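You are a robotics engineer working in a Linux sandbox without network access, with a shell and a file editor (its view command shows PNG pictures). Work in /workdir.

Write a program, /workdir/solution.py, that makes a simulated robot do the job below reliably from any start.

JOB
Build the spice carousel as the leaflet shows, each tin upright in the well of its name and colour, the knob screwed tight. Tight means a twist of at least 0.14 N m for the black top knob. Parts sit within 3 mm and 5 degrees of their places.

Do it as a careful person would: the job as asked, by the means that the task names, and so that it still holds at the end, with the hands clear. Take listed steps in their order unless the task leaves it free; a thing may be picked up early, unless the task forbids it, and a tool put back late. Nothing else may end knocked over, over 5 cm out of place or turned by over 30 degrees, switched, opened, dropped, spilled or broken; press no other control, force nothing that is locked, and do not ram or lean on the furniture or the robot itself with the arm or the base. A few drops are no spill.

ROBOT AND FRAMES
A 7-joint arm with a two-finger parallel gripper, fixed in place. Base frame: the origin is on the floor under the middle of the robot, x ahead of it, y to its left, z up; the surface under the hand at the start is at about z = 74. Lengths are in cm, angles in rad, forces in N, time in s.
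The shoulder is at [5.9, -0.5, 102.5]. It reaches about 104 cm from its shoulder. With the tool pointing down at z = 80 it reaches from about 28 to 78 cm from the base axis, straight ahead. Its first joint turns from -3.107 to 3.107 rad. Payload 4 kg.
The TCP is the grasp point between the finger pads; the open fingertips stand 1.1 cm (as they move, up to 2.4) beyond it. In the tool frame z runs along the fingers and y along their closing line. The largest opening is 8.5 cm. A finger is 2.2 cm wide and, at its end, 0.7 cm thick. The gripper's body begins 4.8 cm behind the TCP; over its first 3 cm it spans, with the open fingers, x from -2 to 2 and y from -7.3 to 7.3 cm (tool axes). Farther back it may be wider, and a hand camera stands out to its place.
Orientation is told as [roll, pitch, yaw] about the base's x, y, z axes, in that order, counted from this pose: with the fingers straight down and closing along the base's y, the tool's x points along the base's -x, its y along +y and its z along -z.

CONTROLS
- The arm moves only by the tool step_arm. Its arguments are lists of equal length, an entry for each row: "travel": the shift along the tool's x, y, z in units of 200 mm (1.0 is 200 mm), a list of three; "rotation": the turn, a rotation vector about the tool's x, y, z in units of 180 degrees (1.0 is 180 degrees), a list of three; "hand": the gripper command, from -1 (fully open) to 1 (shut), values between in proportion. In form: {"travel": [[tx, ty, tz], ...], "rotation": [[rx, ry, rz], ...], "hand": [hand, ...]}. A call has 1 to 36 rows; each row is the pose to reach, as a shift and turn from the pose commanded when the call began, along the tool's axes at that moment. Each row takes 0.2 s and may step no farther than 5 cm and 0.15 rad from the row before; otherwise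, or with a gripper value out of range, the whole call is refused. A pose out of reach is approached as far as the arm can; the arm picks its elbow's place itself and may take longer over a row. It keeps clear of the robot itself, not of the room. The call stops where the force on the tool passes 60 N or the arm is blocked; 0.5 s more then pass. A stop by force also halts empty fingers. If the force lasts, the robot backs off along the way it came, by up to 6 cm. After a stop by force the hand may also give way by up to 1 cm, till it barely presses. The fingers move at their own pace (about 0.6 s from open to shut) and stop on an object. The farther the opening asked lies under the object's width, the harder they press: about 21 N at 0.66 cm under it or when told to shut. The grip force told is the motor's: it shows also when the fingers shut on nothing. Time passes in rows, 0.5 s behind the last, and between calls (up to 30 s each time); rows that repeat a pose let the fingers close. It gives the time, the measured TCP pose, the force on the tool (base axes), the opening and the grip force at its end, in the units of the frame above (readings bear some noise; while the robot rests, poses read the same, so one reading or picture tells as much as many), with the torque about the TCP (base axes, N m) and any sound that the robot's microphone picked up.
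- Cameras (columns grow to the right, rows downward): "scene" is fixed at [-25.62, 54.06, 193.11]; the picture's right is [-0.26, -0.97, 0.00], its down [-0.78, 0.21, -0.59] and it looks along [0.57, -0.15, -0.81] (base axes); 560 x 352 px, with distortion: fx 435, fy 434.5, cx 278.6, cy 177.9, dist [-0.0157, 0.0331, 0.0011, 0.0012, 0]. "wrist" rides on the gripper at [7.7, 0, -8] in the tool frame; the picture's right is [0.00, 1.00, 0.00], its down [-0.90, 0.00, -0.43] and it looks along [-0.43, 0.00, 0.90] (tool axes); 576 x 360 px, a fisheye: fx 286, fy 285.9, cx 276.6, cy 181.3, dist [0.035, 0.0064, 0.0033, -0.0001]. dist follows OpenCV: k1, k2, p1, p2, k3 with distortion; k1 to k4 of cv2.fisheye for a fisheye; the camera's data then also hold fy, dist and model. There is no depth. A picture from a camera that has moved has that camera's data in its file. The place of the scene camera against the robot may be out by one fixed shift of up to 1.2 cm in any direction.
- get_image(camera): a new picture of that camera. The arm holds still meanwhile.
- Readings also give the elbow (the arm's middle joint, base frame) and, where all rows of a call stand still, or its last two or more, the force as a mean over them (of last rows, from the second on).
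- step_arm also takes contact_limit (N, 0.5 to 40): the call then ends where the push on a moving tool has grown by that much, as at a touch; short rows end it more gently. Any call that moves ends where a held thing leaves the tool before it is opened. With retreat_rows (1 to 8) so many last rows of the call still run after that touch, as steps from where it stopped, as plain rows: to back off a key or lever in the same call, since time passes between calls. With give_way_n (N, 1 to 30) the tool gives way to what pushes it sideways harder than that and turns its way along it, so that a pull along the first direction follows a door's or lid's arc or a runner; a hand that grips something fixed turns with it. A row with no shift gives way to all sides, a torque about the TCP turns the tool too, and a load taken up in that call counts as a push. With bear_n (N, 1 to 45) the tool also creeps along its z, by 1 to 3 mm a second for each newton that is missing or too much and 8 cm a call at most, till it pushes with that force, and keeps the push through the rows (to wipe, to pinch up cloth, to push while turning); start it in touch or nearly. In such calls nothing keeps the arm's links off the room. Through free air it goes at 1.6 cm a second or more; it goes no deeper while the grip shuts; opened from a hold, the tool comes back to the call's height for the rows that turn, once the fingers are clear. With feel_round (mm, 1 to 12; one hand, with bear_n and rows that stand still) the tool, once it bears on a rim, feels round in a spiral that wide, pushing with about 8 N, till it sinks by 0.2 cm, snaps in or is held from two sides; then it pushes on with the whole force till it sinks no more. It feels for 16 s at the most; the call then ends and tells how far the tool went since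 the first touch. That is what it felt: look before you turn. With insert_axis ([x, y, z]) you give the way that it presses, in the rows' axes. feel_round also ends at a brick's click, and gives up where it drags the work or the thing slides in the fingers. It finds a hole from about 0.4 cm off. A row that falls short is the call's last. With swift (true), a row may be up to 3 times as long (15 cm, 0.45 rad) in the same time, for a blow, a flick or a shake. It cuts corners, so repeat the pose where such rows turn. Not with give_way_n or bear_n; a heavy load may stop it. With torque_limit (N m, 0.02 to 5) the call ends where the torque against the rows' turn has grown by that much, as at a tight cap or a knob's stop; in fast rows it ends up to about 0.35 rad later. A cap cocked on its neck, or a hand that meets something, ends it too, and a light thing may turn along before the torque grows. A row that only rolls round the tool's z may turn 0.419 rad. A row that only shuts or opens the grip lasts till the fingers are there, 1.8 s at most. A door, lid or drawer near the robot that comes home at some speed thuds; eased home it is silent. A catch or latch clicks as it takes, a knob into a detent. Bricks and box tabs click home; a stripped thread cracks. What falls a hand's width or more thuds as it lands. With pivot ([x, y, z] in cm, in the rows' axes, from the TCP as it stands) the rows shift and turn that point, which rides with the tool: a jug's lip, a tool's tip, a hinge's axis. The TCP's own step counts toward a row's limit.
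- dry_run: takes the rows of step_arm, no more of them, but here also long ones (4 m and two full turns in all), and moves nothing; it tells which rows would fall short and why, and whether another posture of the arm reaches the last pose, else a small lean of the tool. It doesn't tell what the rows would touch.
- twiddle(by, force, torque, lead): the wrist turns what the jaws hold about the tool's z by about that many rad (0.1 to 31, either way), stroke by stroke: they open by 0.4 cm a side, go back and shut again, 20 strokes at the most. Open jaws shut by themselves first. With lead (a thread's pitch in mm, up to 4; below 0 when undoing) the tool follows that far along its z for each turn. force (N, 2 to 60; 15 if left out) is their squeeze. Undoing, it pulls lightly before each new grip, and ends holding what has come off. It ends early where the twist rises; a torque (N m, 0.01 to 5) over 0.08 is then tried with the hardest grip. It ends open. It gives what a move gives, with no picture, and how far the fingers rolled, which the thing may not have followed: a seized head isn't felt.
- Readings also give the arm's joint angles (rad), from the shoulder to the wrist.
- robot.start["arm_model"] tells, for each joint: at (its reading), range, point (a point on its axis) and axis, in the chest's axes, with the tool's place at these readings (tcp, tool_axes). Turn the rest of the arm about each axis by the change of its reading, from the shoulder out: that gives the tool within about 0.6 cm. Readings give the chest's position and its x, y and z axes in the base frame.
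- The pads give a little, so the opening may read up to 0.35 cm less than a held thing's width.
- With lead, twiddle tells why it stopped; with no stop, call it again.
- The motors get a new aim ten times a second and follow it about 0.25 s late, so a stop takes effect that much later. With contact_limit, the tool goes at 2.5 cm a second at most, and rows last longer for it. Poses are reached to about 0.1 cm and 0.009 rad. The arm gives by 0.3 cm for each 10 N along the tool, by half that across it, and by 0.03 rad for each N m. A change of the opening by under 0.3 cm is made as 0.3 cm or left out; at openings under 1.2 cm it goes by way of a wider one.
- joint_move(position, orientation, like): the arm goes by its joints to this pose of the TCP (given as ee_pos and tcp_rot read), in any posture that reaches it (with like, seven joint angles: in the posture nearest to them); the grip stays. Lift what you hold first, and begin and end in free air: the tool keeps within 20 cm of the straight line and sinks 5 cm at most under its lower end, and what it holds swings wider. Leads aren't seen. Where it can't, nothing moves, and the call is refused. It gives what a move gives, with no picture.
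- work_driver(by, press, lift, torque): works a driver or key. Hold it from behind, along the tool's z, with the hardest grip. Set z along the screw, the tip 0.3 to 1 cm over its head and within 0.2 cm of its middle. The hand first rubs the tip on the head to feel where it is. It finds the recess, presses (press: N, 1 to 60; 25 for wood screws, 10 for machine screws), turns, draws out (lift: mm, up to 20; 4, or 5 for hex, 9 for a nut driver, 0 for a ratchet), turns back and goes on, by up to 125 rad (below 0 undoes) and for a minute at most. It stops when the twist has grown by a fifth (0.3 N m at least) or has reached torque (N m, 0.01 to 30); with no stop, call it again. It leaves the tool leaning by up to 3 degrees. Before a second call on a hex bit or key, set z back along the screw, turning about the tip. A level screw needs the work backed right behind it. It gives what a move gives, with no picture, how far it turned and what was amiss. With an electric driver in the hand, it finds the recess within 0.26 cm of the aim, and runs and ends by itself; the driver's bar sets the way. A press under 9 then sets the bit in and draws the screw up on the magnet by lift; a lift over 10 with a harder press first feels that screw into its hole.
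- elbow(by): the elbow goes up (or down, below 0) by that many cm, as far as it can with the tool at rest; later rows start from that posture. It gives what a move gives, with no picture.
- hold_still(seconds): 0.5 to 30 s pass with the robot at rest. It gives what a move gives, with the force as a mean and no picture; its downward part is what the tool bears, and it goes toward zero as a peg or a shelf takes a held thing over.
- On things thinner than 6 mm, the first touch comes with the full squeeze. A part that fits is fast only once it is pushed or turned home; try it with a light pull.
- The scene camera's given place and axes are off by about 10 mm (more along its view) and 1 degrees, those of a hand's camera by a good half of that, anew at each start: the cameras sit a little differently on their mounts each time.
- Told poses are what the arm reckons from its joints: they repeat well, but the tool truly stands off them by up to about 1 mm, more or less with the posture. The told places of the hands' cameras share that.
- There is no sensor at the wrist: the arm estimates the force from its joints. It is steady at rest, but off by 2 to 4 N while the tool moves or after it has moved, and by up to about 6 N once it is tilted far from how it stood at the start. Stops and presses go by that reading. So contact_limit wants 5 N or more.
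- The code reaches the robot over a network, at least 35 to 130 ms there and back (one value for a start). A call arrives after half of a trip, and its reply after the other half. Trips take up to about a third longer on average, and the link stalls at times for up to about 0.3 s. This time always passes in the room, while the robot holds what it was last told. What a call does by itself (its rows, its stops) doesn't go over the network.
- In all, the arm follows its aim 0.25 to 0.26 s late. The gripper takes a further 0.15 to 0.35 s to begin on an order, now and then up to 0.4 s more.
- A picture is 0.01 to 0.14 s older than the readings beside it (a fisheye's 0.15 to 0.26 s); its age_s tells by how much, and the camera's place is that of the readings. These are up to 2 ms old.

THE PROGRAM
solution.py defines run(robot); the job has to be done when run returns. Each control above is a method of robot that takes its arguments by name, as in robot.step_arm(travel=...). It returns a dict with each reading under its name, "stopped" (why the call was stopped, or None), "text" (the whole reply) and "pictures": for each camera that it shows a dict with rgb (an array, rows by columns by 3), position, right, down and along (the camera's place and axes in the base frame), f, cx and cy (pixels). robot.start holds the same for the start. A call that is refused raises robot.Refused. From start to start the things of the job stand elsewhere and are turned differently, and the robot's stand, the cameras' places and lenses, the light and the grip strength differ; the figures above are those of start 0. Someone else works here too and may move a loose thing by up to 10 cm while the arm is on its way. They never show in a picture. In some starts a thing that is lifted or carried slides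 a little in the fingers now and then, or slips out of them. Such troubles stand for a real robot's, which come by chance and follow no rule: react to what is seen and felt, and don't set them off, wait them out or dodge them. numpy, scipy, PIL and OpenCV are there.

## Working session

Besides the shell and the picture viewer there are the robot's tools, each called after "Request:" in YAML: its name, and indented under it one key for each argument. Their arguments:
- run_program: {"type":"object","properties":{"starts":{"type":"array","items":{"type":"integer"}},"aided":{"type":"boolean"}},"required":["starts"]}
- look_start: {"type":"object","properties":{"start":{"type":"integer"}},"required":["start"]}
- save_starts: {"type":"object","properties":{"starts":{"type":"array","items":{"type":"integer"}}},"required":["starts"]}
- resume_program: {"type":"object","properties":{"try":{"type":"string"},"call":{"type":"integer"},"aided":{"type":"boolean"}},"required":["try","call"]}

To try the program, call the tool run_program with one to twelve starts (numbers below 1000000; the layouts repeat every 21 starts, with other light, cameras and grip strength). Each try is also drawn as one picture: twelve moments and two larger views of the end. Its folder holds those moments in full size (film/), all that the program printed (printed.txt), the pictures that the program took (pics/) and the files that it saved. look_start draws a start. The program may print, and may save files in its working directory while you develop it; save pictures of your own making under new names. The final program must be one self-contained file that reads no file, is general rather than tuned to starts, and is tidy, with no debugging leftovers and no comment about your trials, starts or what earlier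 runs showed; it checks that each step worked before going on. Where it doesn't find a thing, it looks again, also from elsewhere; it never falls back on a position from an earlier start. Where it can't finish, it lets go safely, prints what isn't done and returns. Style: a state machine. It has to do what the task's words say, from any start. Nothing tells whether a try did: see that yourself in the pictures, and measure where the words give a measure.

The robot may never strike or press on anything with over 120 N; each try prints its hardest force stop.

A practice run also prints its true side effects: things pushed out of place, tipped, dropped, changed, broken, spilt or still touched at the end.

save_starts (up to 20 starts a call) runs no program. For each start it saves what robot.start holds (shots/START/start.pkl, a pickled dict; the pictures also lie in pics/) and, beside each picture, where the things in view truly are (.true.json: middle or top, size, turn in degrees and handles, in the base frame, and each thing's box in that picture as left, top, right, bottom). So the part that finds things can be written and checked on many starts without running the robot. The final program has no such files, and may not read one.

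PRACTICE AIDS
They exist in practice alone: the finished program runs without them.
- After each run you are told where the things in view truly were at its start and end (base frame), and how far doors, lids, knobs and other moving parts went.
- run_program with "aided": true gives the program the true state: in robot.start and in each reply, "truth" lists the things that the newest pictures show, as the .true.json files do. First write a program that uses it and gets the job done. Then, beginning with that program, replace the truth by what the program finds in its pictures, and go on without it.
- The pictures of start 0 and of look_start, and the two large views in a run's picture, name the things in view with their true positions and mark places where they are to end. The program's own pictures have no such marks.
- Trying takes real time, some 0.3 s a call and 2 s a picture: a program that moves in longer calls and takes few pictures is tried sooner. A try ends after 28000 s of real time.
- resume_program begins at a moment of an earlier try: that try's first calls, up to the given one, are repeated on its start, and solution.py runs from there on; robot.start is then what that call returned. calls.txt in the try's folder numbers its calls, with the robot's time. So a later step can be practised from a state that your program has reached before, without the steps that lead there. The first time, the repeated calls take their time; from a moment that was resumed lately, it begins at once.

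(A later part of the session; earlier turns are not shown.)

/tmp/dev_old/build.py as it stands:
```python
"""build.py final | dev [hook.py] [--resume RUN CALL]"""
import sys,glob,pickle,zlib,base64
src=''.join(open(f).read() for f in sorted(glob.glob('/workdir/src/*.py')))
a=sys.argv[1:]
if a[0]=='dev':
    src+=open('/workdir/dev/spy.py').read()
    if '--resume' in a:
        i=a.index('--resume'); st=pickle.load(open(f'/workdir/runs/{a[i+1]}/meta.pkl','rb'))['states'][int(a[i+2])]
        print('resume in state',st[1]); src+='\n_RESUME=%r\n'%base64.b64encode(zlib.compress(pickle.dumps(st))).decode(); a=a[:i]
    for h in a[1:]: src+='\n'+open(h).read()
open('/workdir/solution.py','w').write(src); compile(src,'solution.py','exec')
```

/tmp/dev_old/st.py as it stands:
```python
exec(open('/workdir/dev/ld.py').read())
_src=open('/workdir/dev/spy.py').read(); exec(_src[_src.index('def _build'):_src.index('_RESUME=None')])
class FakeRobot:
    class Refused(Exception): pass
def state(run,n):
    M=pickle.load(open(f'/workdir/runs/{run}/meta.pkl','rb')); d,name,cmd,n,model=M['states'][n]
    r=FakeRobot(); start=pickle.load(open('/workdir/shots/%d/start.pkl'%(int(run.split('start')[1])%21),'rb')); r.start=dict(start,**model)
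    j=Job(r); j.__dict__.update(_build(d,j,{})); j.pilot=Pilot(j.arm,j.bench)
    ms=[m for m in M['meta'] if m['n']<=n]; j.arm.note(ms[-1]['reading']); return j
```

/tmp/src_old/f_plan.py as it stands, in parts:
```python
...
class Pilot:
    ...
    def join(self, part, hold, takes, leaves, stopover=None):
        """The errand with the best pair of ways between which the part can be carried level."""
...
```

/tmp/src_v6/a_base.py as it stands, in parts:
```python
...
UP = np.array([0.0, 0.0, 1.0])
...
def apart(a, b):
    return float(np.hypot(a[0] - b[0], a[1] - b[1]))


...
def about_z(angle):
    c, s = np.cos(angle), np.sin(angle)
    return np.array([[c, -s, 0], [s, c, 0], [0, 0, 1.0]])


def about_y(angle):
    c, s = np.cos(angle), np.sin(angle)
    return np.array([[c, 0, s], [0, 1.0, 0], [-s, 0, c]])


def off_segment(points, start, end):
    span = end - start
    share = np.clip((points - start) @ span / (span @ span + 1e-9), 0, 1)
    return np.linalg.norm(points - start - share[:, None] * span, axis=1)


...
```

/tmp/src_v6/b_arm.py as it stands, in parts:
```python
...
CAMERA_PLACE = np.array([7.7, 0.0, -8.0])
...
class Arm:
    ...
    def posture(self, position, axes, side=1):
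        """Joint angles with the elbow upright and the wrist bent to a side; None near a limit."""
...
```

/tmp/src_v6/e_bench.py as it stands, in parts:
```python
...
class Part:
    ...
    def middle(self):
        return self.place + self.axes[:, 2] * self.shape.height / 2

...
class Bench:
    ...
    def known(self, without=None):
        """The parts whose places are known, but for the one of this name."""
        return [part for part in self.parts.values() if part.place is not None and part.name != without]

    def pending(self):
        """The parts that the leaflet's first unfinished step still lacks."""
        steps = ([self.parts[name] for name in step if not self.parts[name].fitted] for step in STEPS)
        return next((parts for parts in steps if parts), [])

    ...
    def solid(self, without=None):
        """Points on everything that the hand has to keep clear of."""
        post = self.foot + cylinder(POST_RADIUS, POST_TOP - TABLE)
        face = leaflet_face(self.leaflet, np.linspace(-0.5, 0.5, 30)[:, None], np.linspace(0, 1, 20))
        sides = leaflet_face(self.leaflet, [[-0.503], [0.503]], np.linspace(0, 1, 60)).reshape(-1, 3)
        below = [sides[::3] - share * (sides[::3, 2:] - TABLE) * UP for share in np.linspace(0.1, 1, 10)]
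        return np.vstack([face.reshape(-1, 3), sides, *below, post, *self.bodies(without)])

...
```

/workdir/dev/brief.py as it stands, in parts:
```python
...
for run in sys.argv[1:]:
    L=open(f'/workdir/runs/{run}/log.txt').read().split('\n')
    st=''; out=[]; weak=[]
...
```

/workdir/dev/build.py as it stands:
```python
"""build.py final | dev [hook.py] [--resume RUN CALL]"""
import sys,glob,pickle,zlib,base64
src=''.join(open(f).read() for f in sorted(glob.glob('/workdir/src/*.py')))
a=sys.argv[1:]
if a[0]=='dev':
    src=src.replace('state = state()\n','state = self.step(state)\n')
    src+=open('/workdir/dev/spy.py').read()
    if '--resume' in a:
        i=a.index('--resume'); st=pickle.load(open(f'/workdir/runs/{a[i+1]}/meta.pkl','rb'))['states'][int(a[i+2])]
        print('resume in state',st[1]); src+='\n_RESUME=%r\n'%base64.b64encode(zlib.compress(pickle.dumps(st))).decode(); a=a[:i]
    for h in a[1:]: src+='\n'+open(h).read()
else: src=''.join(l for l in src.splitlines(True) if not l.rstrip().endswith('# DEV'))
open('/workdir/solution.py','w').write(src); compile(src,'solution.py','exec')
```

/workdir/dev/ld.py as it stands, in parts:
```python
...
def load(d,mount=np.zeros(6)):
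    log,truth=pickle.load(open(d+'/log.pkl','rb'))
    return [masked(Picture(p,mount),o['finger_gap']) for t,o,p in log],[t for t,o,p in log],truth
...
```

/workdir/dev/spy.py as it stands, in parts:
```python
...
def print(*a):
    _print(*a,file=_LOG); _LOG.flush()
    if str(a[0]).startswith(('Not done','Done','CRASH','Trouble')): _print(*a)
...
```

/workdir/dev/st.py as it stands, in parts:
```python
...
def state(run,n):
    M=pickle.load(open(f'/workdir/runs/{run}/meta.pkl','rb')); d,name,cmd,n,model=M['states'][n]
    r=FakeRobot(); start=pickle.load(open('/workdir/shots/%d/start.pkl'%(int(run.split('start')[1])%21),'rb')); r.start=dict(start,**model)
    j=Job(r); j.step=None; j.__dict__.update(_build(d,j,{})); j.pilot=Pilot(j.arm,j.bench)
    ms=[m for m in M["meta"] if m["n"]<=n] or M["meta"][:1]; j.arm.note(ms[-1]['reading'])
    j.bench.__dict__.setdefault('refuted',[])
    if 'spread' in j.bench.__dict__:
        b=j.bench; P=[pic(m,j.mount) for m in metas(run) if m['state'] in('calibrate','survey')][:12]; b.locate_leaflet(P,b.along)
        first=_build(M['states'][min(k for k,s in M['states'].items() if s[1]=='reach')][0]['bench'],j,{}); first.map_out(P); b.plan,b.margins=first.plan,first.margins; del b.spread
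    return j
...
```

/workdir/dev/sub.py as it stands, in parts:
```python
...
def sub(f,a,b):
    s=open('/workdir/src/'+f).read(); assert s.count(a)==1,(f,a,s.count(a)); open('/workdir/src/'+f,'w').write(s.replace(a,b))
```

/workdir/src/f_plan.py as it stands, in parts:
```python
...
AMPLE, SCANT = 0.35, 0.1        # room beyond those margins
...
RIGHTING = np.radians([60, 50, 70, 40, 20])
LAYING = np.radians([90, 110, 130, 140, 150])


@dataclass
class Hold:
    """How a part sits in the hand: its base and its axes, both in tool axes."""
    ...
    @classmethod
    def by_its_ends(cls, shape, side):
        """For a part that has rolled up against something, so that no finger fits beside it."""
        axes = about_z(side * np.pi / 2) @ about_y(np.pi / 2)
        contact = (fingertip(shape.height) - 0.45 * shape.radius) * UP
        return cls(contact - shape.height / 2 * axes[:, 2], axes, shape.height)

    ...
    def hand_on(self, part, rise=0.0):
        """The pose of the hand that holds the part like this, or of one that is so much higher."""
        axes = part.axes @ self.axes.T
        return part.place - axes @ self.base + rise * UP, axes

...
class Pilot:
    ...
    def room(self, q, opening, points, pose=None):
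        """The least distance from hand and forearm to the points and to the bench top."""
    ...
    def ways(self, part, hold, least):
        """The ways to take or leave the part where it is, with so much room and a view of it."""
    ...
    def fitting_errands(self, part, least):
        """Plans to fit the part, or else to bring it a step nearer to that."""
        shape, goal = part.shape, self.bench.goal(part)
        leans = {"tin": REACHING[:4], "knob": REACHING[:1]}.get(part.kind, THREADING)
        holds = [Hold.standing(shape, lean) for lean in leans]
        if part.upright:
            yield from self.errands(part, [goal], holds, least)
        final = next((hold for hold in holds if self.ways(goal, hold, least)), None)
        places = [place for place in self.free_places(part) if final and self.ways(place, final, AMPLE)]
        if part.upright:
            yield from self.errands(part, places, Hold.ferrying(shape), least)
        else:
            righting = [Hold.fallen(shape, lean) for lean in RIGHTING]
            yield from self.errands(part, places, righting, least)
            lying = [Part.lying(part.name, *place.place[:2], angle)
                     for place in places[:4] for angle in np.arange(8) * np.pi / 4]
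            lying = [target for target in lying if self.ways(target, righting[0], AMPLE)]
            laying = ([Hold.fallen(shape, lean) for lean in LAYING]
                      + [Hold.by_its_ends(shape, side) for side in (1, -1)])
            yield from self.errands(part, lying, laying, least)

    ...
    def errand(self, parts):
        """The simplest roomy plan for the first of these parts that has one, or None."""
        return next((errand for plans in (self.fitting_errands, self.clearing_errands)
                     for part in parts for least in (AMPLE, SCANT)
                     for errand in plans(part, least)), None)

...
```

```bash
cd /workdir; for r in 316 319 323 326; do echo "## $r"; grep -E "^lay|^was|endwise|^  survey|^Trouble in (survey|grasp|reach)" runs/037_start$r/log.txt | cut -c1-130 | grep -v "^  survey \[\]" | head -34; done 2>&1 | head -120
```

```text
## 316
lay nutmeg 1 (array([72.27, -1.94, 76.  ]), array([-0.88,  0.47,  0.  ]))
lay nutmeg 2 (array([ 33.67, -18.26,  76.  ]), array([-0.55, -0.83,  0.  ]))
  endwise nutmeg [72.38 -1.99 76.  ] [ 0.11 -0.05  0.  ] [-0.88  0.48  0.  ] 0.68
  endwise nutmeg [72.45 -1.7  76.  ] [0.08 0.29 0.  ] [-0.87  0.49  0.  ] 0.74
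lay sleeve 1 (array([72.27,  8.06, 75.2 ]), array([-0.3 ,  0.96, -0.  ]))
lay sleeve 2 (array([ 47.68, -16.25,  75.2 ]), array([-0.82,  0.58,  0.  ]))
  endwise sleeve [72.25  8.03 75.2 ] [-0.02 -0.02  0.  ] [-0.29  0.96  0.  ] 0.71
  endwise sleeve [72.25  8.03 75.2 ] [0. 0. 0.] [-0.29  0.96  0.  ] 0.69
lay garlic 1 (array([  8.27, -59.94,  76.  ]), array([0.96, 0.3 , 0.  ]))
lay garlic 2 (array([ 32.21, -26.15,  76.  ]), array([ 0.21, -0.98,  0.  ]))
  endwise garlic [  8.23 -59.8   76.  ] [-0.04  0.14  0.  ] [ 0.96  0.3  -0.  ] 0.89
  endwise garlic [  8.28 -59.8   76.  ] [ 0.05 -0.    0.  ] [ 0.95  0.3  -0.  ] 0.74
lay knob 1 (array([ 46.27, -39.94,  75.7 ]), array([0.96, 0.3 , 0.  ]))
lay knob 2 (array([ 43.7 , -33.74,  75.7 ]), array([0.99, 0.14, 0.  ]))
  endwise knob [ 46.27 -39.99  75.7 ] [-0.   -0.05  0.  ] [ 0.96  0.28 -0.  ] 0.73
  endwise knob [ 46.28 -39.92  75.7 ] [0.01 0.07 0.  ] [ 0.96  0.27 -0.  ] 0.66
lay collar 1 (array([58.27,  2.06, 75.2 ]), array([ 0.47,  0.88, -0.  ]))
lay collar 2 None
was sleeve [ 47.68 -16.25  75.2 ] [-0.82  0.58  0.  ]
was collar [58.27  2.06 75.2 ] [ 0.47  0.88 -0.  ]
was knob [ 43.7  -33.74  75.7 ] [0.99 0.14 0.  ]
was nutmeg [ 33.67 -18.26  76.  ] [-0.55 -0.83  0.  ]
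was garlic [ 32.21 -26.15  76.  ] [ 0.21 -0.98  0.  ]
Trouble in reach: the caraway is not where it should be.
  survey ['sleeve'] [('collar', array([58.37,  3.11, 75.2 ]), array([-0.46, -0.89,  0.  ])), ('knob', array([ 42.18, -34.13,  75.7
## 319
lay nutmeg 1 (array([20.18, 63.28, 76.  ]), array([-0.88,  0.47, -0.  ]))
lay nutmeg 2 (array([56.11, 23.2 , 76.  ]), array([ 0.98, -0.2 ,  0.  ]))
  endwise nutmeg [20.22 63.58 76.  ] [0.04 0.29 0.  ] [-0.88  0.47 -0.  ] 0.78
  endwise nutmeg [20.26 63.59 76.  ] [0.03 0.01 0.  ] [-0.88  0.47 -0.  ] 0.79
lay sleeve 1 (array([56.18, 13.28, 75.2 ]), array([ 0.96,  0.3 , -0.  ]))
lay sleeve 2 (array([49.03, 35.45, 75.2 ]), array([-0.23, -0.97, -0.  ]))
  endwise sleeve [56.19 13.55 75.2 ] [0.01 0.27 0.  ] [ 0.95  0.31 -0.  ] 0.65
  endwise sleeve [56.39 13.86 75.2 ] [0.2  0.31 0.  ] [ 0.96  0.28 -0.  ] 0.62
lay garlic 1 (array([54.18, 13.28, 76.  ]), array([0.96, 0.3 , 0.  ]))
lay garlic 2 (array([59.84, 43.45, 76.  ]), array([-0.99,  0.16,  0.  ]))
  endwise garlic [54.28 13.32 76.  ] [0.1  0.04 0.  ] [0.95 0.3  0.  ] 0.73
  endwise garlic [54.3  13.25 76.  ] [ 0.02 -0.07  0.  ] [0.94 0.33 0.  ] 0.72
lay knob 1 (array([60.18,  5.28, 75.7 ]), array([ 0.47,  0.88, -0.  ]))
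lay knob 2 None
lay collar 1 (array([34.18, 27.28, 75.2 ]), array([ 0.96,  0.3 , -0.  ]))
lay collar 2 None
was sleeve [49.03 35.45 75.2 ] [-0.23 -0.97 -0.  ]
was collar [34.18 27.28 75.2 ] [0.96 0.3  0.  ]
was knob [60.18  5.28 75.7 ] [ 0.47  0.88 -0.  ]
was nutmeg [56.11 23.2  76.  ] [ 0.98 -0.2   0.  ]
was garlic [59.84 43.45 76.  ] [-0.99  0.16  0.  ]
  endwise nutmeg [56.17 23.74 76.  ] [0.01 0.16 0.  ] [ 1.  -0.1  0. ] 0.56
  endwise nutmeg [56.16 23.78 76.  ] [-0.02  0.04  0.  ] [ 1.   -0.02  0.  ] 0.51
  endwise sleeve [47.93 35.78 75.2 ] [-0.08 -0.01  0.  ] [0.23 0.97 0.  ] 0.78
  endwise sleeve [47.98 35.78 75.2 ] [ 0.05 -0.    0.  ] [0.24 0.97 0.  ] 0.77
  survey ['garlic'] [('collar', array([33.29, 26.97, 75.2 ]), array([0.95, 0.32, 0.  ])), ('knob', array([59.78,  3.71, 75.7 ]), a
Trouble in survey: not found: garlic.
  survey ['garlic'] [('collar', array([35.21, 27.55, 75.2 ]), array([-0.95, -0.3 ,  0.  ])), ('knob', array([59.75,  3.71, 75.7 ])
  survey ['collar', 'garlic'] [('knob', array([59.77,  3.72, 75.7 ]), array([0.46, 0.89, 0.  ]))]
  survey ['garlic'] [('collar', array([35.18, 27.59, 75.2 ]), array([-0.95, -0.31,  0.  ])), ('knob', array([59.74,  3.74, 75.7 ])
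  survey ['garlic'] [('collar', array([35.2 , 27.56, 75.2 ]), array([-0.95, -0.31,  0.  ])), ('knob', array([59.74,  3.72, 75.7 ])
  survey ['garlic'] [('collar', array([35.14, 27.63, 75.2 ]), array([-0.95, -0.31,  0.  ])), ('knob', array([59.78,  3.72, 75.7 ])
## 323
lay nutmeg 1 (array([27.99, 63.11, 76.  ]), array([-0.88,  0.47, -0.  ]))
lay nutmeg 2 (array([43.8 , 28.86, 76.  ]), array([ 0.61, -0.8 , -0.  ]))
  endwise nutmeg [27.98 63.19 76.  ] [-0.01  0.08  0.  ] [-0.89  0.45 -0.  ] 0.74
  endwise nutmeg [27.99 63.34 76.  ] [0.02 0.15 0.  ] [-0.9   0.43 -0.  ] 0.79
lay sleeve 1 (array([21.99, 41.11, 75.2 ]), array([ 0.96,  0.3 , -0.  ]))
lay sleeve 2 (array([52.72, 44.48, 75.2 ]), array([-1.  ,  0.08, -0.  ]))
  endwise sleeve [21.98 41.22 75.2 ] [-0.01  0.11  0.  ] [ 0.95  0.31 -0.  ] 0.7
  endwise sleeve [22.16 41.29 75.2 ] [0.18 0.07 0.  ] [ 0.94  0.33 -0.  ] 0.62
lay garlic 1 (array([71.99, -6.89, 76.  ]), array([0.47, 0.88, 0.  ]))
lay garlic 2 (array([50.77, 24.88, 76.  ]), array([ 0.99, -0.12, -0.  ]))
  endwise garlic [72.13 -6.82 76.  ] [0.14 0.07 0.  ] [ 0.45  0.89 -0.  ] 0.82
  endwise garlic [72.18 -6.86 76.  ] [ 0.05 -0.04  0.  ] [ 0.46  0.89 -0.  ] 0.73
lay knob 1 (array([33.99, 25.11, 75.7 ]), array([ 0.96,  0.3 , -0.  ]))
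lay knob 2 None
lay collar 1 (array([41.99, 17.11, 75.2 ]), array([ 0.96,  0.3 , -0.  ]))
lay collar 2 None
was sleeve [52.72 44.48 75.2 ] [-1.    0.08 -0.  ]
was collar [41.99 17.11 75.2 ] [ 0.96  0.3  -0.  ]
was knob [33.99 25.11 75.7 ] [0.96 0.3  0.  ]
was nutmeg [43.8  28.86 76.  ] [ 0.61 -0.8  -0.  ]
was garlic [50.77 24.88 76.  ] [ 0.99 -0.12  0.  ]
  endwise nutmeg [43.94 29.02 76.  ] [-0.05 -0.04  0.  ] [ 0.67 -0.74  0.  ] 0.47
  endwise nutmeg [44.15 28.99 76.  ] [ 0.2  -0.04  0.  ] [ 0.69 -0.72  0.  ] 0.52
  endwise sleeve [52.84 45.32 75.2 ] [ 0.07 -0.16  0.  ] [-1.    0.08  0.  ] 0.81
  endwise sleeve [52.88 45.26 75.2 ] [ 0.05 -0.06  0.  ] [-1.    0.08  0.  ] 0.8
Trouble in grasp: stopped in lifting: stopped in row 6: the held thing left the tool; the commanded pose is now the measured one.
  endwise garlic [50.84 24.85 76.  ] [ 0.13 -0.06  0.  ] [ 0.99 -0.11  0.  ] 0.91
  endwise garlic [50.88 24.82 76.  ] [ 0.03 -0.04  0.  ] [ 0.99 -0.12  0.  ] 0.79
## 326
  survey ['second ring'] [('first ring', array([32.5 , 39.49, 74.  ]), array([0., 0., 1.]))]
Trouble in survey: not found: second ring.
lay nutmeg 1 (array([22.26, 44.  , 76.  ]), array([0.96, 0.3 , 0.  ]))
lay nutmeg 2 (array([46.18, 36.1 , 76.  ]), array([-0.2 , -0.98,  0.  ]))
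  endwise nutmeg [22.28 43.93 76.  ] [ 0.02 -0.07  0.  ] [0.95 0.31 0.  ] 0.77
  endwise nutmeg [22.27 43.87 76.  ] [-0.01 -0.06  0.  ] [0.95 0.33 0.  ] 0.83
lay sleeve 1 (array([22.26, 38.  , 75.2 ]), array([ 0.96,  0.3 , -0.  ]))
lay sleeve 2 (array([61.76, 26.37, 75.2 ]), array([ 0.81,  0.58, -0.  ]))
  endwise sleeve [22.21 38.29 75.2 ] [-0.05  0.3   0.  ] [ 0.95  0.3  -0.  ] 0.75
  endwise sleeve [22.23 38.29 75.2 ] [ 0.01 -0.01  0.  ] [ 0.96  0.29 -0.  ] 0.78
lay garlic 1 (array([68.26, -6.  , 76.  ]), array([-0.3 ,  0.96,  0.  ]))
lay garlic 2 (array([57.64, 44.21, 76.  ]), array([-0.99,  0.13,  0.  ]))
  endwise garlic [68.37 -6.1  76.  ] [ 0.11 -0.1   0.  ] [-0.29  0.96  0.  ] 0.92
  endwise garlic [68.4  -6.05 76.  ] [0.03 0.05 0.  ] [-0.29  0.96  0.  ] 0.78
lay knob 1 (array([68.26, -6.  , 75.7 ]), array([0.47, 0.88, 0.  ]))
lay knob 2 None
lay collar 1 (array([30.26, 30.  , 75.2 ]), array([ 0.96,  0.3 , -0.  ]))
lay collar 2 None
was sleeve [61.76 26.37 75.2 ] [ 0.81  0.58 -0.  ]
was collar [30.26 30.   75.2 ] [ 0.96  0.3  -0.  ]
was knob [68.26 -6.   75.7 ] [0.47 0.88 0.  ]
was nutmeg [46.18 36.1  76.  ] [-0.2  -0.98  0.  ]
was garlic [57.64 44.21 76.  ] [-0.99  0.13  0.  ]
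  endwise sleeve [62.9  24.46 75.2 ] [0.11 0.03 0.  ] [0.77 0.64 0.  ] 0.79
  endwise sleeve [62.94 24.46 75.2 ] [ 0.04 -0.    0.  ] [0.78 0.63 0.  ] 0.79
  survey ['garlic'] [('knob', array([67.36, -7.37, 75.7 ]), array([0.48, 0.88, 0.  ]))]
Trouble in grasp: the knob is not where it should be.
  survey ['garlic'] [('collar', array([29.34, 29.75, 75.2 ]), array([0.96, 0.28, 0.  ])), ('knob', array([67.34, -7.36, 75.7 ]), a
```

```bash
cd /workdir; cat > /tmp/t1.py <<'E'
exec(open('/workdir/dev/st.py').read())
for run,name in (('037_start316','nutmeg'),('037_start319','garlic'),('037_start326','garlic')):
    M=pickle.load(open(f'/workdir/runs/{run}/meta.pkl','rb'))
    L=open(f'/workdir/runs/{run}/log.txt').read().split('\n')
    i=next(i for i,l in enumerate(L) if l.startswith('Trouble in choose')); n=int([l for l in L[:i] if l.startswith('==')][-1].split('#')[1].split()[0])
    j=state(run,n); b=j.bench; P=j.pilot
    part=b.parts[name]; print(run,n,b.foot,part.middle, part.axes[:,2],apart(part.middle,b.foot), b.leaflet)
    print([(p.name,p.middle.round(1)) for p in b.known() if apart(p.middle,part.middle)<14 and not p.fitted])
    for s in (1,-1):
        h=Hold.by_its_ends(part.shape,s)
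        points=b.solid(without=part.name); why=[]
        for yaw in np.radians(np.arange(-180,180,7.5)):
            position,axes=h.hand_on(replace(part,axes=part.axes@about_z(yaw)))
            if axes[2,2]>-0.3 or abs(axes[2,1])>0.4: continue
            eye=position+axes@CAMERA_PLACE; tag='%d:'%np.degrees(np.arcsin(axes[2,0]))
            if off_segment(points,eye,part.middle+UP).min()<0.9: tag+='eye,'
            for side in (1,-1):
                line=[j.arm.posture(position+z*UP,axes,side) for z in (0,4,8)]
                if any(q is None for q in line): continue
                if np.abs(np.diff(line,axis=0)).max()>0.55: tag+='jump'; continue
                tag+=str(np.round([P.room(q,6.9,points) for q in line],1))
            why.append(tag)
        print(s,' '.join(why))
E
python3 /tmp/t1.py
```

```text
037_start316 477 [ 42.33 -23.98  74.  ] [ 34.06 -17.3   76.  ] [-0.61 -0.8   0.  ] 10.64057443124809 [ 61.27 -36.02  -2.28]
[('sleeve', array([ 47.8, -16.3,  75.2])), ('nutmeg', array([ 34.1, -17.3,  76. ])), ('mustard', array([35.4, -3.7, 76.8])), ('garlic', array([ 31.9, -26.2,  76. ]))]
1 0:eye,[0.1 0.3 0.3] 7:eye, 15:eye, 22: 29: 37: 45: 52: 60: 67: -67:eye, -60:eye,[-1.8 -0.6 -0.3] -52:eye,[-0.6 -0.6 -0.3] -45:eye,[-0.6 -0.4 -0.4] -37:eye,[-0.6 -0.4 -0.4] -29:eye,[-1.1 -0.6 -0.5] -22:eye,[-0.6 -0.6 -0.4] -15:eye,[-0.6 -0.6 -0.4] -7:eye,[-0.5 -0.4 -0.4]
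-1 0: -7: -15: -22: -29: -37: -45: -52: -60: -67: 67:eye, 60:eye, 52: 45: 37: 29: 22: 15: 7:
037_start319 713 [58.14 33.44 74.  ] [59.84 43.14 76.  ] [-0.99  0.17  0.  ] 9.850748946263318 [73.28 44.67 -0.73]
[('garlic', array([59.8, 43.1, 76. ]))]
1 0:eye,[-0.6 -0.4 -0.4] 7:eye, 15:eye, 22:eye, 29:eye, 37:eye, 45: 52: 60: 67: -67:eye,[-3.5 -0.6 -0.6][-3.5 -0.6 -0.6] -60:eye,[-1.8 -0.6 -0.6][-1.8 -0.6 -0.6] -52:eye,[-2.2 -1.  -0.6][-2.2 -1.  -0.6] -45:eye,[-3.4 -0.6 -0.6][-3.4 -0.6 -0.6] -37:eye,[-2.6 -0.6 -0.6][-2.6 -0.6 -0.6] -29:eye,[-0.7 -0.6 -0.6][-0.7 -0.6 -0.6] -22:eye,[-0.6 -0.6 -0.4][-0.6 -0.6 -0.4] -15:eye,[-0.6 -0.6 -0.4] -7:eye,[-0.6 -0.6 -0.4]
-1 0:[-0.3 -0.3 -0.3] -7: -15: -22: -29: -37: -45: -52:eye, -60:eye, -67: 67:eye,[-0.6 -0.6 -0.6][-0.6 -0.6 -0.6] 60:eye,[-1.4 -0.6 -0.4][-1.4 -0.6 -0.4] 52:eye,[-2.2 -1.  -0.3][-2.2 -1.  -0.3] 45:eye,[-3.4 -0.6 -0.3][-3.4 -0.6 -0.3] 37:[-2.6 -0.6 -0.3][-2.6 -0.6 -0.3] 29:[-0.7 -0.3 -0.3][-0.7 -0.3 -0.3] 22:[-0.6 -0.3 -0.3][-0.6 -0.3 -0.3] 15:[-0.3 -0.3 -0.3] 7:[-0.3 -0.3 -0.3]
037_start326 753 [56.2  34.12 74.  ] [57.78 44.38 76.  ] [-0.99  0.13  0.  ] 10.379394690355511 [65.37 50.01 -0.69]
[('garlic', array([57.8, 44.4, 76. ]))]
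1 0:eye,[-0.6 -0.4 -0.1] 7:eye,[-0.6 -0.1  0.2] 15:eye, 22: 29:eye, 37: 45: 52: 60: 67: -67:eye,[-3.5 -0.6 -0.6][-3.5 -0.6 -0.6] -60:eye,[-1.9 -0.6 -0.6][-1.9 -0.6 -0.6] -52:eye,[-2.6 -1.3 -0.6][-2.6 -1.3 -0.6] -45:eye,[-3.6 -0.6 -0.6][-3.6 -0.6 -0.6] -37:eye,[-2.6 -0.6 -0.6][-2.6 -0.6 -0.6] -29:eye,[-1.  -0.6 -0.6][-1.  -0.6 -0.6] -22:eye,[-0.6 -0.6 -0.4][-0.6 -0.6 -0.4] -15:eye,[-0.6 -0.6 -0.4] -7:eye,[-0.6 -0.6 -0.4]
-1 0:[-0.3 -0.3 -0.2] -7:[-0.3 -0.   0.4] -15: -22: -29: -37: -45:eye, -52:eye, -60:eye, -67: 67:eye,[-0.6 -0.6 -0.6][-0.6 -0.6 -0.6] 60:eye,[-1.9 -0.6 -0.5][-1.9 -0.6 -0.5] 52:[-2.6 -1.3 -0.3][-2.6 -1.3 -0.3] 45:eye,[-3.6 -0.6 -0.3][-3.6 -0.6 -0.3] 37:[-2.6 -0.6 -0.3][-2.6 -0.6 -0.3] 29:[-1.  -0.3 -0.3][-1.  -0.3 -0.3] 22:[-0.6 -0.3 -0.3][-0.6 -0.3 -0.3] 15:[-0.3 -0.3 -0.3] 7:[-0.3 -0.3 -0.3]
```

```bash
cd /workdir; cat > /tmp/e3.py <<'E'
exec(open('/workdir/dev/sub.py').read())
sub('f_plan.py','''    def by_its_ends(cls, shape, side):''','''    def by_its_ends(cls, shape, turn):''')
sub('f_plan.py','''about_z(side * np.pi / 2) @ about_y(np.pi / 2)''','''about_z(turn) @ about_y(np.pi / 2)''')
sub('f_plan.py','''[Hold.by_its_ends(shape, side) for side in (1, -1)])''','''[Hold.by_its_ends(shape, turn) for turn in CROSSING])''')
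sub('f_plan.py','''LAYING = np.radians([90, 110, 130, 140, 150])
''','''LAYING = np.radians([90, 110, 130, 140, 150])
CROSSING = np.radians([90, -90, 78, -78, 102, -102])    # turns of the hand against a fallen part
''')
E
python3 /tmp/e3.py; cat > /tmp/t1.py <<'E'
exec(open('/workdir/dev/st.py').read())
for run,name,n in (('037_start316','nutmeg',477),('037_start319','garlic',713),('037_start326','garlic',753)):
    j=state(run,n); b=j.bench; P=j.pilot; print(j.arm.limits.T)
    part=b.parts[name]
    print([len(P.ways(part,Hold.by_its_ends(part.shape,t),SCANT)) for t in CROSSING])
    t=time.time(); e=P.errand(b.pending()); print(e and (e.part.name,e.target.place,e.take), time.time()-t)
E
python3 /tmp/t1.py
```

```text
[[-2.9  -2.05 -2.9   0.18 -2.9  -1.89 -2.9 ]
 [ 1.6   2.05  2.9   2.38  2.9   1.89  2.9 ]]
[0, 0, 0, 0, 0, 0]
None 5.276112079620361
[[-2.9  -2.05 -2.9   0.18 -2.9  -1.89 -2.9 ]
 [ 1.6   2.05  2.9   2.38  2.9   1.89  2.9 ]]
[0, 0, 0, 0, 0, 0]
None 5.0070929527282715
[[-2.9  -2.05 -2.9   0.18 -2.9  -1.89 -2.9 ]
 [ 1.6   2.05  2.9   2.38  2.9   1.89  2.9 ]]
[0, 0, 0, 0, 0, 0]
None 5.030953407287598
```

```bash
cd /workdir; cat > /tmp/t1.py <<'E'
exec(open('/workdir/dev/st.py').read())
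j=state('037_start316',477); b=j.bench; P=j.pilot; part=b.parts['nutmeg']; print(j.arm.hand_length,j.arm.upper_arm,j.arm.forearm)
j.arm.limits=j.arm.limits*3
for s in CROSSING:
        h=Hold.by_its_ends(part.shape,s)
        points=b.solid(without=part.name); why=[]
        for yaw in np.radians(np.arange(-180,180,5)):
            position,axes=h.hand_on(replace(part,axes=part.axes@about_z(yaw)))
            if axes[2,2]>-0.9 or abs(axes[2,1])>0.4: continue
            eye=position+axes@CAMERA_PLACE; tag='%d:'%np.degrees(np.arcsin(axes[2,0]))
            if off_segment(points,eye,part.middle+UP).min()<0.9: tag+='eye,'
            line=[j.arm.posture(position+z*UP,axes,1) for z in (0,4,8)]
            if any(q is None for q in line): continue
            print(round(np.degrees(s)),tag,line[0],line[2][3:],np.round([P.room(q,6.9,points) for q in line],1))
E
python3 /tmp/t1.py | head -34
```

```text
30.950008077543362 42.075543965586455 31.44174613471714
90 0:eye, [-0.55  0.57  0.    2.24  0.    0.33 -0.1 ] [ 2.17  0.    0.61 -0.1 ] [0.1 0.3 0.3]
90 -25:eye, [-0.58  0.8   0.    1.8  -0.03  0.98 -0.04] [ 1.76 -0.03  1.18 -0.05] [-0.6 -0.6 -0.4]
90 -20:eye, [-0.58  0.74  0.    1.89 -0.03  0.86 -0.05] [ 1.84 -0.03  1.07 -0.05] [-0.6 -0.6 -0.4]
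90 -15:eye, [-0.57  0.69  0.    1.97 -0.03  0.74 -0.05] [ 1.92 -0.02  0.96 -0.06] [-0.6 -0.6 -0.4]
90 -9:eye, [-0.57  0.64  0.    2.06 -0.03  0.61 -0.06] [ 2.   -0.02  0.85 -0.07] [-0.6 -0.6 -0.4]
90 -5:eye, [-0.56  0.6   0.    2.15 -0.02  0.47 -0.07] [ 2.08 -0.01  0.73 -0.08] [-0.4 -0.4 -0.4]
-90 0: [-0.55  0.57  0.    2.24  0.    0.33  3.04] [2.17 0.   0.61 3.04] [0.1 1.2 2.5]
-90 25: [-0.58  0.8   0.    1.8  -0.03  0.98  3.1 ] [ 1.76 -0.03  1.18  3.09] [-0.5 -0.3 -0.3]
-90 20: [-0.58  0.74  0.    1.89 -0.03  0.86  3.09] [ 1.84 -0.03  1.07  3.09] [-0.3 -0.   0.3]
-90 15: [-0.57  0.69  0.    1.97 -0.03  0.74  3.09] [ 1.92 -0.02  0.96  3.08] [-0.2  0.3  1.5]
-90 9: [-0.57  0.64  0.    2.06 -0.03  0.61  3.08] [ 2.   -0.02  0.85  3.07] [-0.2  0.6  2.6]
-90 5: [-0.56  0.6   0.    2.15 -0.02  0.47  3.07] [ 2.08 -0.01  0.73  3.06] [-0.1  0.9  2.6]
78 0:eye, [-0.55  0.57  0.    2.24  0.    0.33 -0.31] [ 2.17  0.    0.61 -0.31] [-0.1  0.3  0.3]
78 -24:eye, [-0.58  0.8   0.    1.8  -0.03  0.98 -0.25] [ 1.76 -0.03  1.18 -0.26] [-0.6 -0.6 -0.4]
78 -19:eye, [-0.58  0.74  0.    1.89 -0.03  0.86 -0.26] [ 1.84 -0.03  1.07 -0.26] [-0.6 -0.6 -0.4]
78 -14:eye, [-0.57  0.69  0.    1.97 -0.03  0.74 -0.26] [ 1.92 -0.02  0.96 -0.27] [-0.6 -0.6 -0.4]
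78 -9:eye, [-0.57  0.64  0.    2.06 -0.03  0.61 -0.27] [ 2.   -0.02  0.85 -0.28] [-0.6 -0.6 -0.4]
78 -4:eye, [-0.56  0.6   0.    2.15 -0.02  0.47 -0.28] [ 2.08 -0.01  0.73 -0.29] [-0.4 -0.4 -0.4]
-78 0: [-0.55  0.57  0.    2.24  0.    0.33 -3.03] [ 2.17  0.    0.61 -3.03] [-0.1  0.7  2.5]
-78 24: [-0.58  0.8   0.    1.8  -0.03  0.98 -2.98] [ 1.76 -0.03  1.18 -2.98] [-0.5 -0.3 -0.3]
-78 19: [-0.58  0.74  0.    1.89 -0.03  0.86 -2.98] [ 1.84 -0.03  1.07 -2.99] [-0.3 -0.   0.1]
-78 14: [-0.57  0.69  0.    1.97 -0.03  0.74 -2.99] [ 1.92 -0.02  0.96 -2.99] [-0.2  0.3  1.3]
-78 9: [-0.57  0.64  0.    2.06 -0.03  0.61 -2.99] [ 2.   -0.02  0.85 -3.  ] [-0.2  0.7  2.3]
-78 4: [-0.56  0.6   0.    2.15 -0.02  0.47 -3.01] [ 2.08 -0.01  0.73 -3.01] [-0.2  0.7  2.5]
102 0:eye, [-0.55  0.57  0.    2.24  0.    0.33  0.11] [2.17 0.   0.61 0.11] [-0.1  0.6  0.6]
102 -24:eye, [-0.58  0.8   0.    1.8  -0.03  0.98  0.17] [ 1.76 -0.03  1.18  0.16] [-0.6 -0.6 -0.4]
102 -19:eye, [-0.58  0.74  0.    1.89 -0.03  0.86  0.16] [ 1.84 -0.03  1.07  0.15] [-0.6 -0.6 -0.4]
102 -14:eye, [-0.57  0.69  0.    1.97 -0.03  0.74  0.16] [ 1.92 -0.02  0.96  0.15] [-0.6 -0.6 -0.3]
102 -9:eye, [-0.57  0.64  0.    2.06 -0.03  0.61  0.15] [ 2.   -0.02  0.85  0.14] [-0.6 -0.6 -0.1]
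102 -4:eye, [-0.56  0.6   0.    2.15 -0.02  0.47  0.14] [ 2.08 -0.01  0.73  0.13] [-0.2  0.1  0.1]
-102 0: [-0.55  0.57  0.    2.24  0.    0.33  2.84] [2.17 0.   0.61 2.84] [-0.1  0.6  1.8]
-102 24: [-0.58  0.8   0.    1.8  -0.03  0.98  2.89] [ 1.76 -0.03  1.18  2.88] [-0.5 -0.3 -0.3]
-102 19: [-0.58  0.74  0.    1.89 -0.03  0.86  2.88] [ 1.84 -0.03  1.07  2.88] [-0.3 -0.2  0.2]
```

```bash
cd /workdir; python3 dev/build.py final; wc solution.py; awk 'length>100{print FILENAME": "FNR": "length}' solution.py | wc -l;  awk 'length>105{print FNR": "length}' solution.py | tr '\n' ' '; python3 -m pyflakes solution.py 2>&1 | head; python3 - <<'E'
import ast,re
src=open('/workdir/solution.py').read(); t=ast.parse(src)
names=set()
for n in ast.walk(t):
    if isinstance(n,(ast.FunctionDef,ast.ClassDef)): names.add(n.name)
    if isinstance(n,ast.Name) and isinstance(n.ctx,ast.Store): names.add(n.id)
    if isinstance(n,ast.Attribute) and isinstance(n.ctx,ast.Store): names.add(n.attr)
    if isinstance(n,ast.alias): names.add(n.name.split('.')[-1])
print([n for n in names if len(re.findall(r'\b'+n+r'\b',src))<2])
for f in ast.walk(t):
    if isinstance(f,ast.FunctionDef):
        st={n.id for n in ast.walk(f) if isinstance(n,ast.Name) and isinstance(n.ctx,ast.Store)}|{a.arg for a in f.args.args}
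        ld={n.id for n in ast.walk(f) if isinstance(n,ast.Name) and isinstance(n.ctx,ast.Load)}
        if st-ld-{'_','self'}: print(f.name,st-ld-{'_','self'})
E
```

```text
 1918 11183 94061 solution.py
50
770: 108 789: 113 795: 111 1037: 110 1092: 106 1132: 109 1135: 112 1320: 108 1324: 107 1488: 106 
python3.13: No module named pyflakes
['numpy']
```

```bash
cd /workdir; for f in src/*.py; do awk -v f=$(basename $f) 'length>100 && !/# DEV$/ {print f":"FNR": "$0}' $f; done
```

```text
a_base.py:48:     "knob": Shape(1.7, 3.2, 1.5, 2.5, (0.2, 1.1), ((1.68, 2.77, ALL_ROUND), (1.29, 3.2, ALL_ROUND))),
a_base.py:50:     "turntable": Shape(1.25, 3.6, 1.85, 2.9, (0.75, 1.05), ((PLATE_RADIUS, PLATE_HEIGHT, FAR_SIDE),)),
a_base.py:55:     "tin": ((0, 2.0), (5.5, 2.0)), "sleeve": ((0, 1.2), (5.7, 1.2)), "collar": ((0, 1.2), (2.0, 1.2)),
c_pic.py:97:         """What a pixel spans at a point; close by, the chamfers of the parts set the limit instead."""
d_find.py:37:             for xy, _ in plan.peaks((scores.max(0) + 2 * rim) / 8, 0.3, 8) if apart(xy, near) < within]
d_find.py:48:             group = 8 if k == 0 else 9 if circle.radius > 8 else 10 if circle.side == NEAR_SIDE else 11
d_find.py:106:         if colour is not None and wood is not None and (not seen or steepness(picture, centre) > 0.85):
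d_find.py:120:     gaps = np.array([[min(1, *(tint_gap(seen, spice, 0.2) for seen in well)) for spice in WELLS[name]]
d_find.py:164:     points = part.place + np.vstack([z * UP + r * outward for z, r in PROFILES[part.kind]]) @ part.axes.T
d_find.py:202:     """Points on the leaflet. Across runs from -0.5 to 0.5 along its lower edge, rise from 0 to 1."""
d_find.py:217:         sheet, front, ends = behind & (beside < 0), before & (beside < 0), behind & (np.abs(beside - 3) < 2)
d_find.py:237:         return np.hstack([front, *(leaflet_face(pose, side * (0.5 + out), 0.3 * line[::2]) for side in (1, -1))])
d_find.py:243:             warmth = np.clip(tint(rgb) @ [1, -1, 0], 0, 0.8) * seen.all(0) * steepness(picture, points[0]) ** 4
e_bench.py:24:         """The part on its side on the bench, with its middle at x and y and its top toward angle."""
e_bench.py:60:         return self.middle[2] - self.width * np.hypot(*axis[:2]) - self.shape.height * abs(axis[2]) / 2
e_bench.py:78:         return [self.place + cylinder(radius + margin, height) @ self.axes.T for radius, height in sizes]
e_bench.py:114:         self.margins = None     # for each cell: how far it is to the bench's edge or a strange thing
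e_bench.py:119:         return [part for part in self.parts.values() if part.place is not None and part.name != without]
e_bench.py:123:         steps = ([self.parts[name] for name in step if not self.parts[name].fitted] for step in STEPS)
e_bench.py:133:         """Notes where the bench is bare but for the kit: only there can a part turn up or be put."""
e_bench.py:148:         face = leaflet_face(self.leaflet, np.linspace(-0.5, 0.5, 30)[:, None], np.linspace(0, 1, 20))
e_bench.py:149:         sides = leaflet_face(self.leaflet, [[-0.503], [0.503]], np.linspace(0, 1, 60)).reshape(-1, 3)
e_bench.py:150:         below = [sides[::3] - share * (sides[::3, 2:] - TABLE) * UP for share in np.linspace(0.1, 1, 10)]
e_bench.py:167:                 wells = well_centres(*self.foot[:2], self.parts[name].spin, SEATS[name] + WELL_FLOOR)
e_bench.py:173:         table = next((self.parts[name] for name in ("dark", "pale") if self.parts[name].fitted), None)
e_bench.py:221:         """The carousel's pose by its top tier or its foot: about where it stood, or else anywhere."""
e_bench.py:225:                 pose = self.find_turntable(pictures, table.name, at_height(near, table.place[2]), within)
e_bench.py:238:             lid, floor = (max([0] + [score for _, score in round_edges(pictures, tin.place + z * UP, 2, 0.6)])
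e_bench.py:245:         """Finds a turntable that is not known to be fitted: on the bench, or on the post after all."""
e_bench.py:274:                 for xy, roundness in round_edges(pictures, floor + height * UP, radius, within)[:40]]
e_bench.py:292:         """Sightings of parts like these that have fallen over, where no standing one fits better."""
e_bench.py:294:         for xy, _, angle in lying_shapes(pictures, part.kind, self.foot + shape.radius * UP, BENCH_REACH):
e_bench.py:334:             sightings += [seen for floor in self.floors(part) for seen in self.standing(views, part, *floor)]
e_bench.py:337:             if tin.place is not None and tin.upright and not lettered(views, tin.place + tin.shape.height * UP):
e_bench.py:342:         loose = [part for part in self.parts.values() if not part.fitted and part.kind != "turntable"]
e_bench.py:345:                 troubled = part.lowest < TABLE + 0.3 and any(apart(part.place, at) < 2 for at in doubts)
f_plan.py:126:         outside = np.maximum(np.maximum(boxes[:, 0] - local[:, None], local[:, None] - boxes[:, 1]), 0)
f_plan.py:146:                 line = [self.arm.posture(position + z * UP, axes, side) for z in (0, rise / 2, rise)]
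f_plan.py:168:                 pairs = sorted(product(takes, self.ways(target, hold, least)), key=lambda pair: cost(*pair))
f_plan.py:172:                         yield Errand(part, replace(target, axes=leave.axes @ grip.axes), grip, take, leave)
f_plan.py:195:         places = [place for place in self.free_places(part) if final and self.ways(place, final, AMPLE)]
f_plan.py:228:             if apart(xy, bench.foot) < 14 and apart(xy, shoulder) < apart(bench.foot, shoulder) - 1.5:
f_plan.py:235:                     rated.append((apart(xy, bench.foot) + 4 * excess - 2 * min(gaps[-1], 2), line[-1]))
f_plan.py:247:                 if np.allclose(take.axes, leave.axes) and np.abs(take.above - leave.above).max() < 0.6]
f_plan.py:270:         """The posture with the TCP at this height or more, the hand turned alike where it can be."""
g_job.py:8: MOUNTS = np.outer((0, 2, -2), np.eye(6)[2])     # guesses: the camera's place is least sure along its view
g_job.py:116:         """Corrects the carousel's pose by a picture; False if the hand and the part hide too much."""
g_job.py:176:         matches = {(name, k): match_wells(pictures, poses[k], name) for name in WELLS for k in (0, 1)}
g_job.py:373:         """Turns the knob until the twist stands at once, on a fresh grip, at the torque asked for."""
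g_job.py:438:         print(f"Not done: {', '.join(undone)} not fitted." if undone else "Done: the carousel is built.")
```

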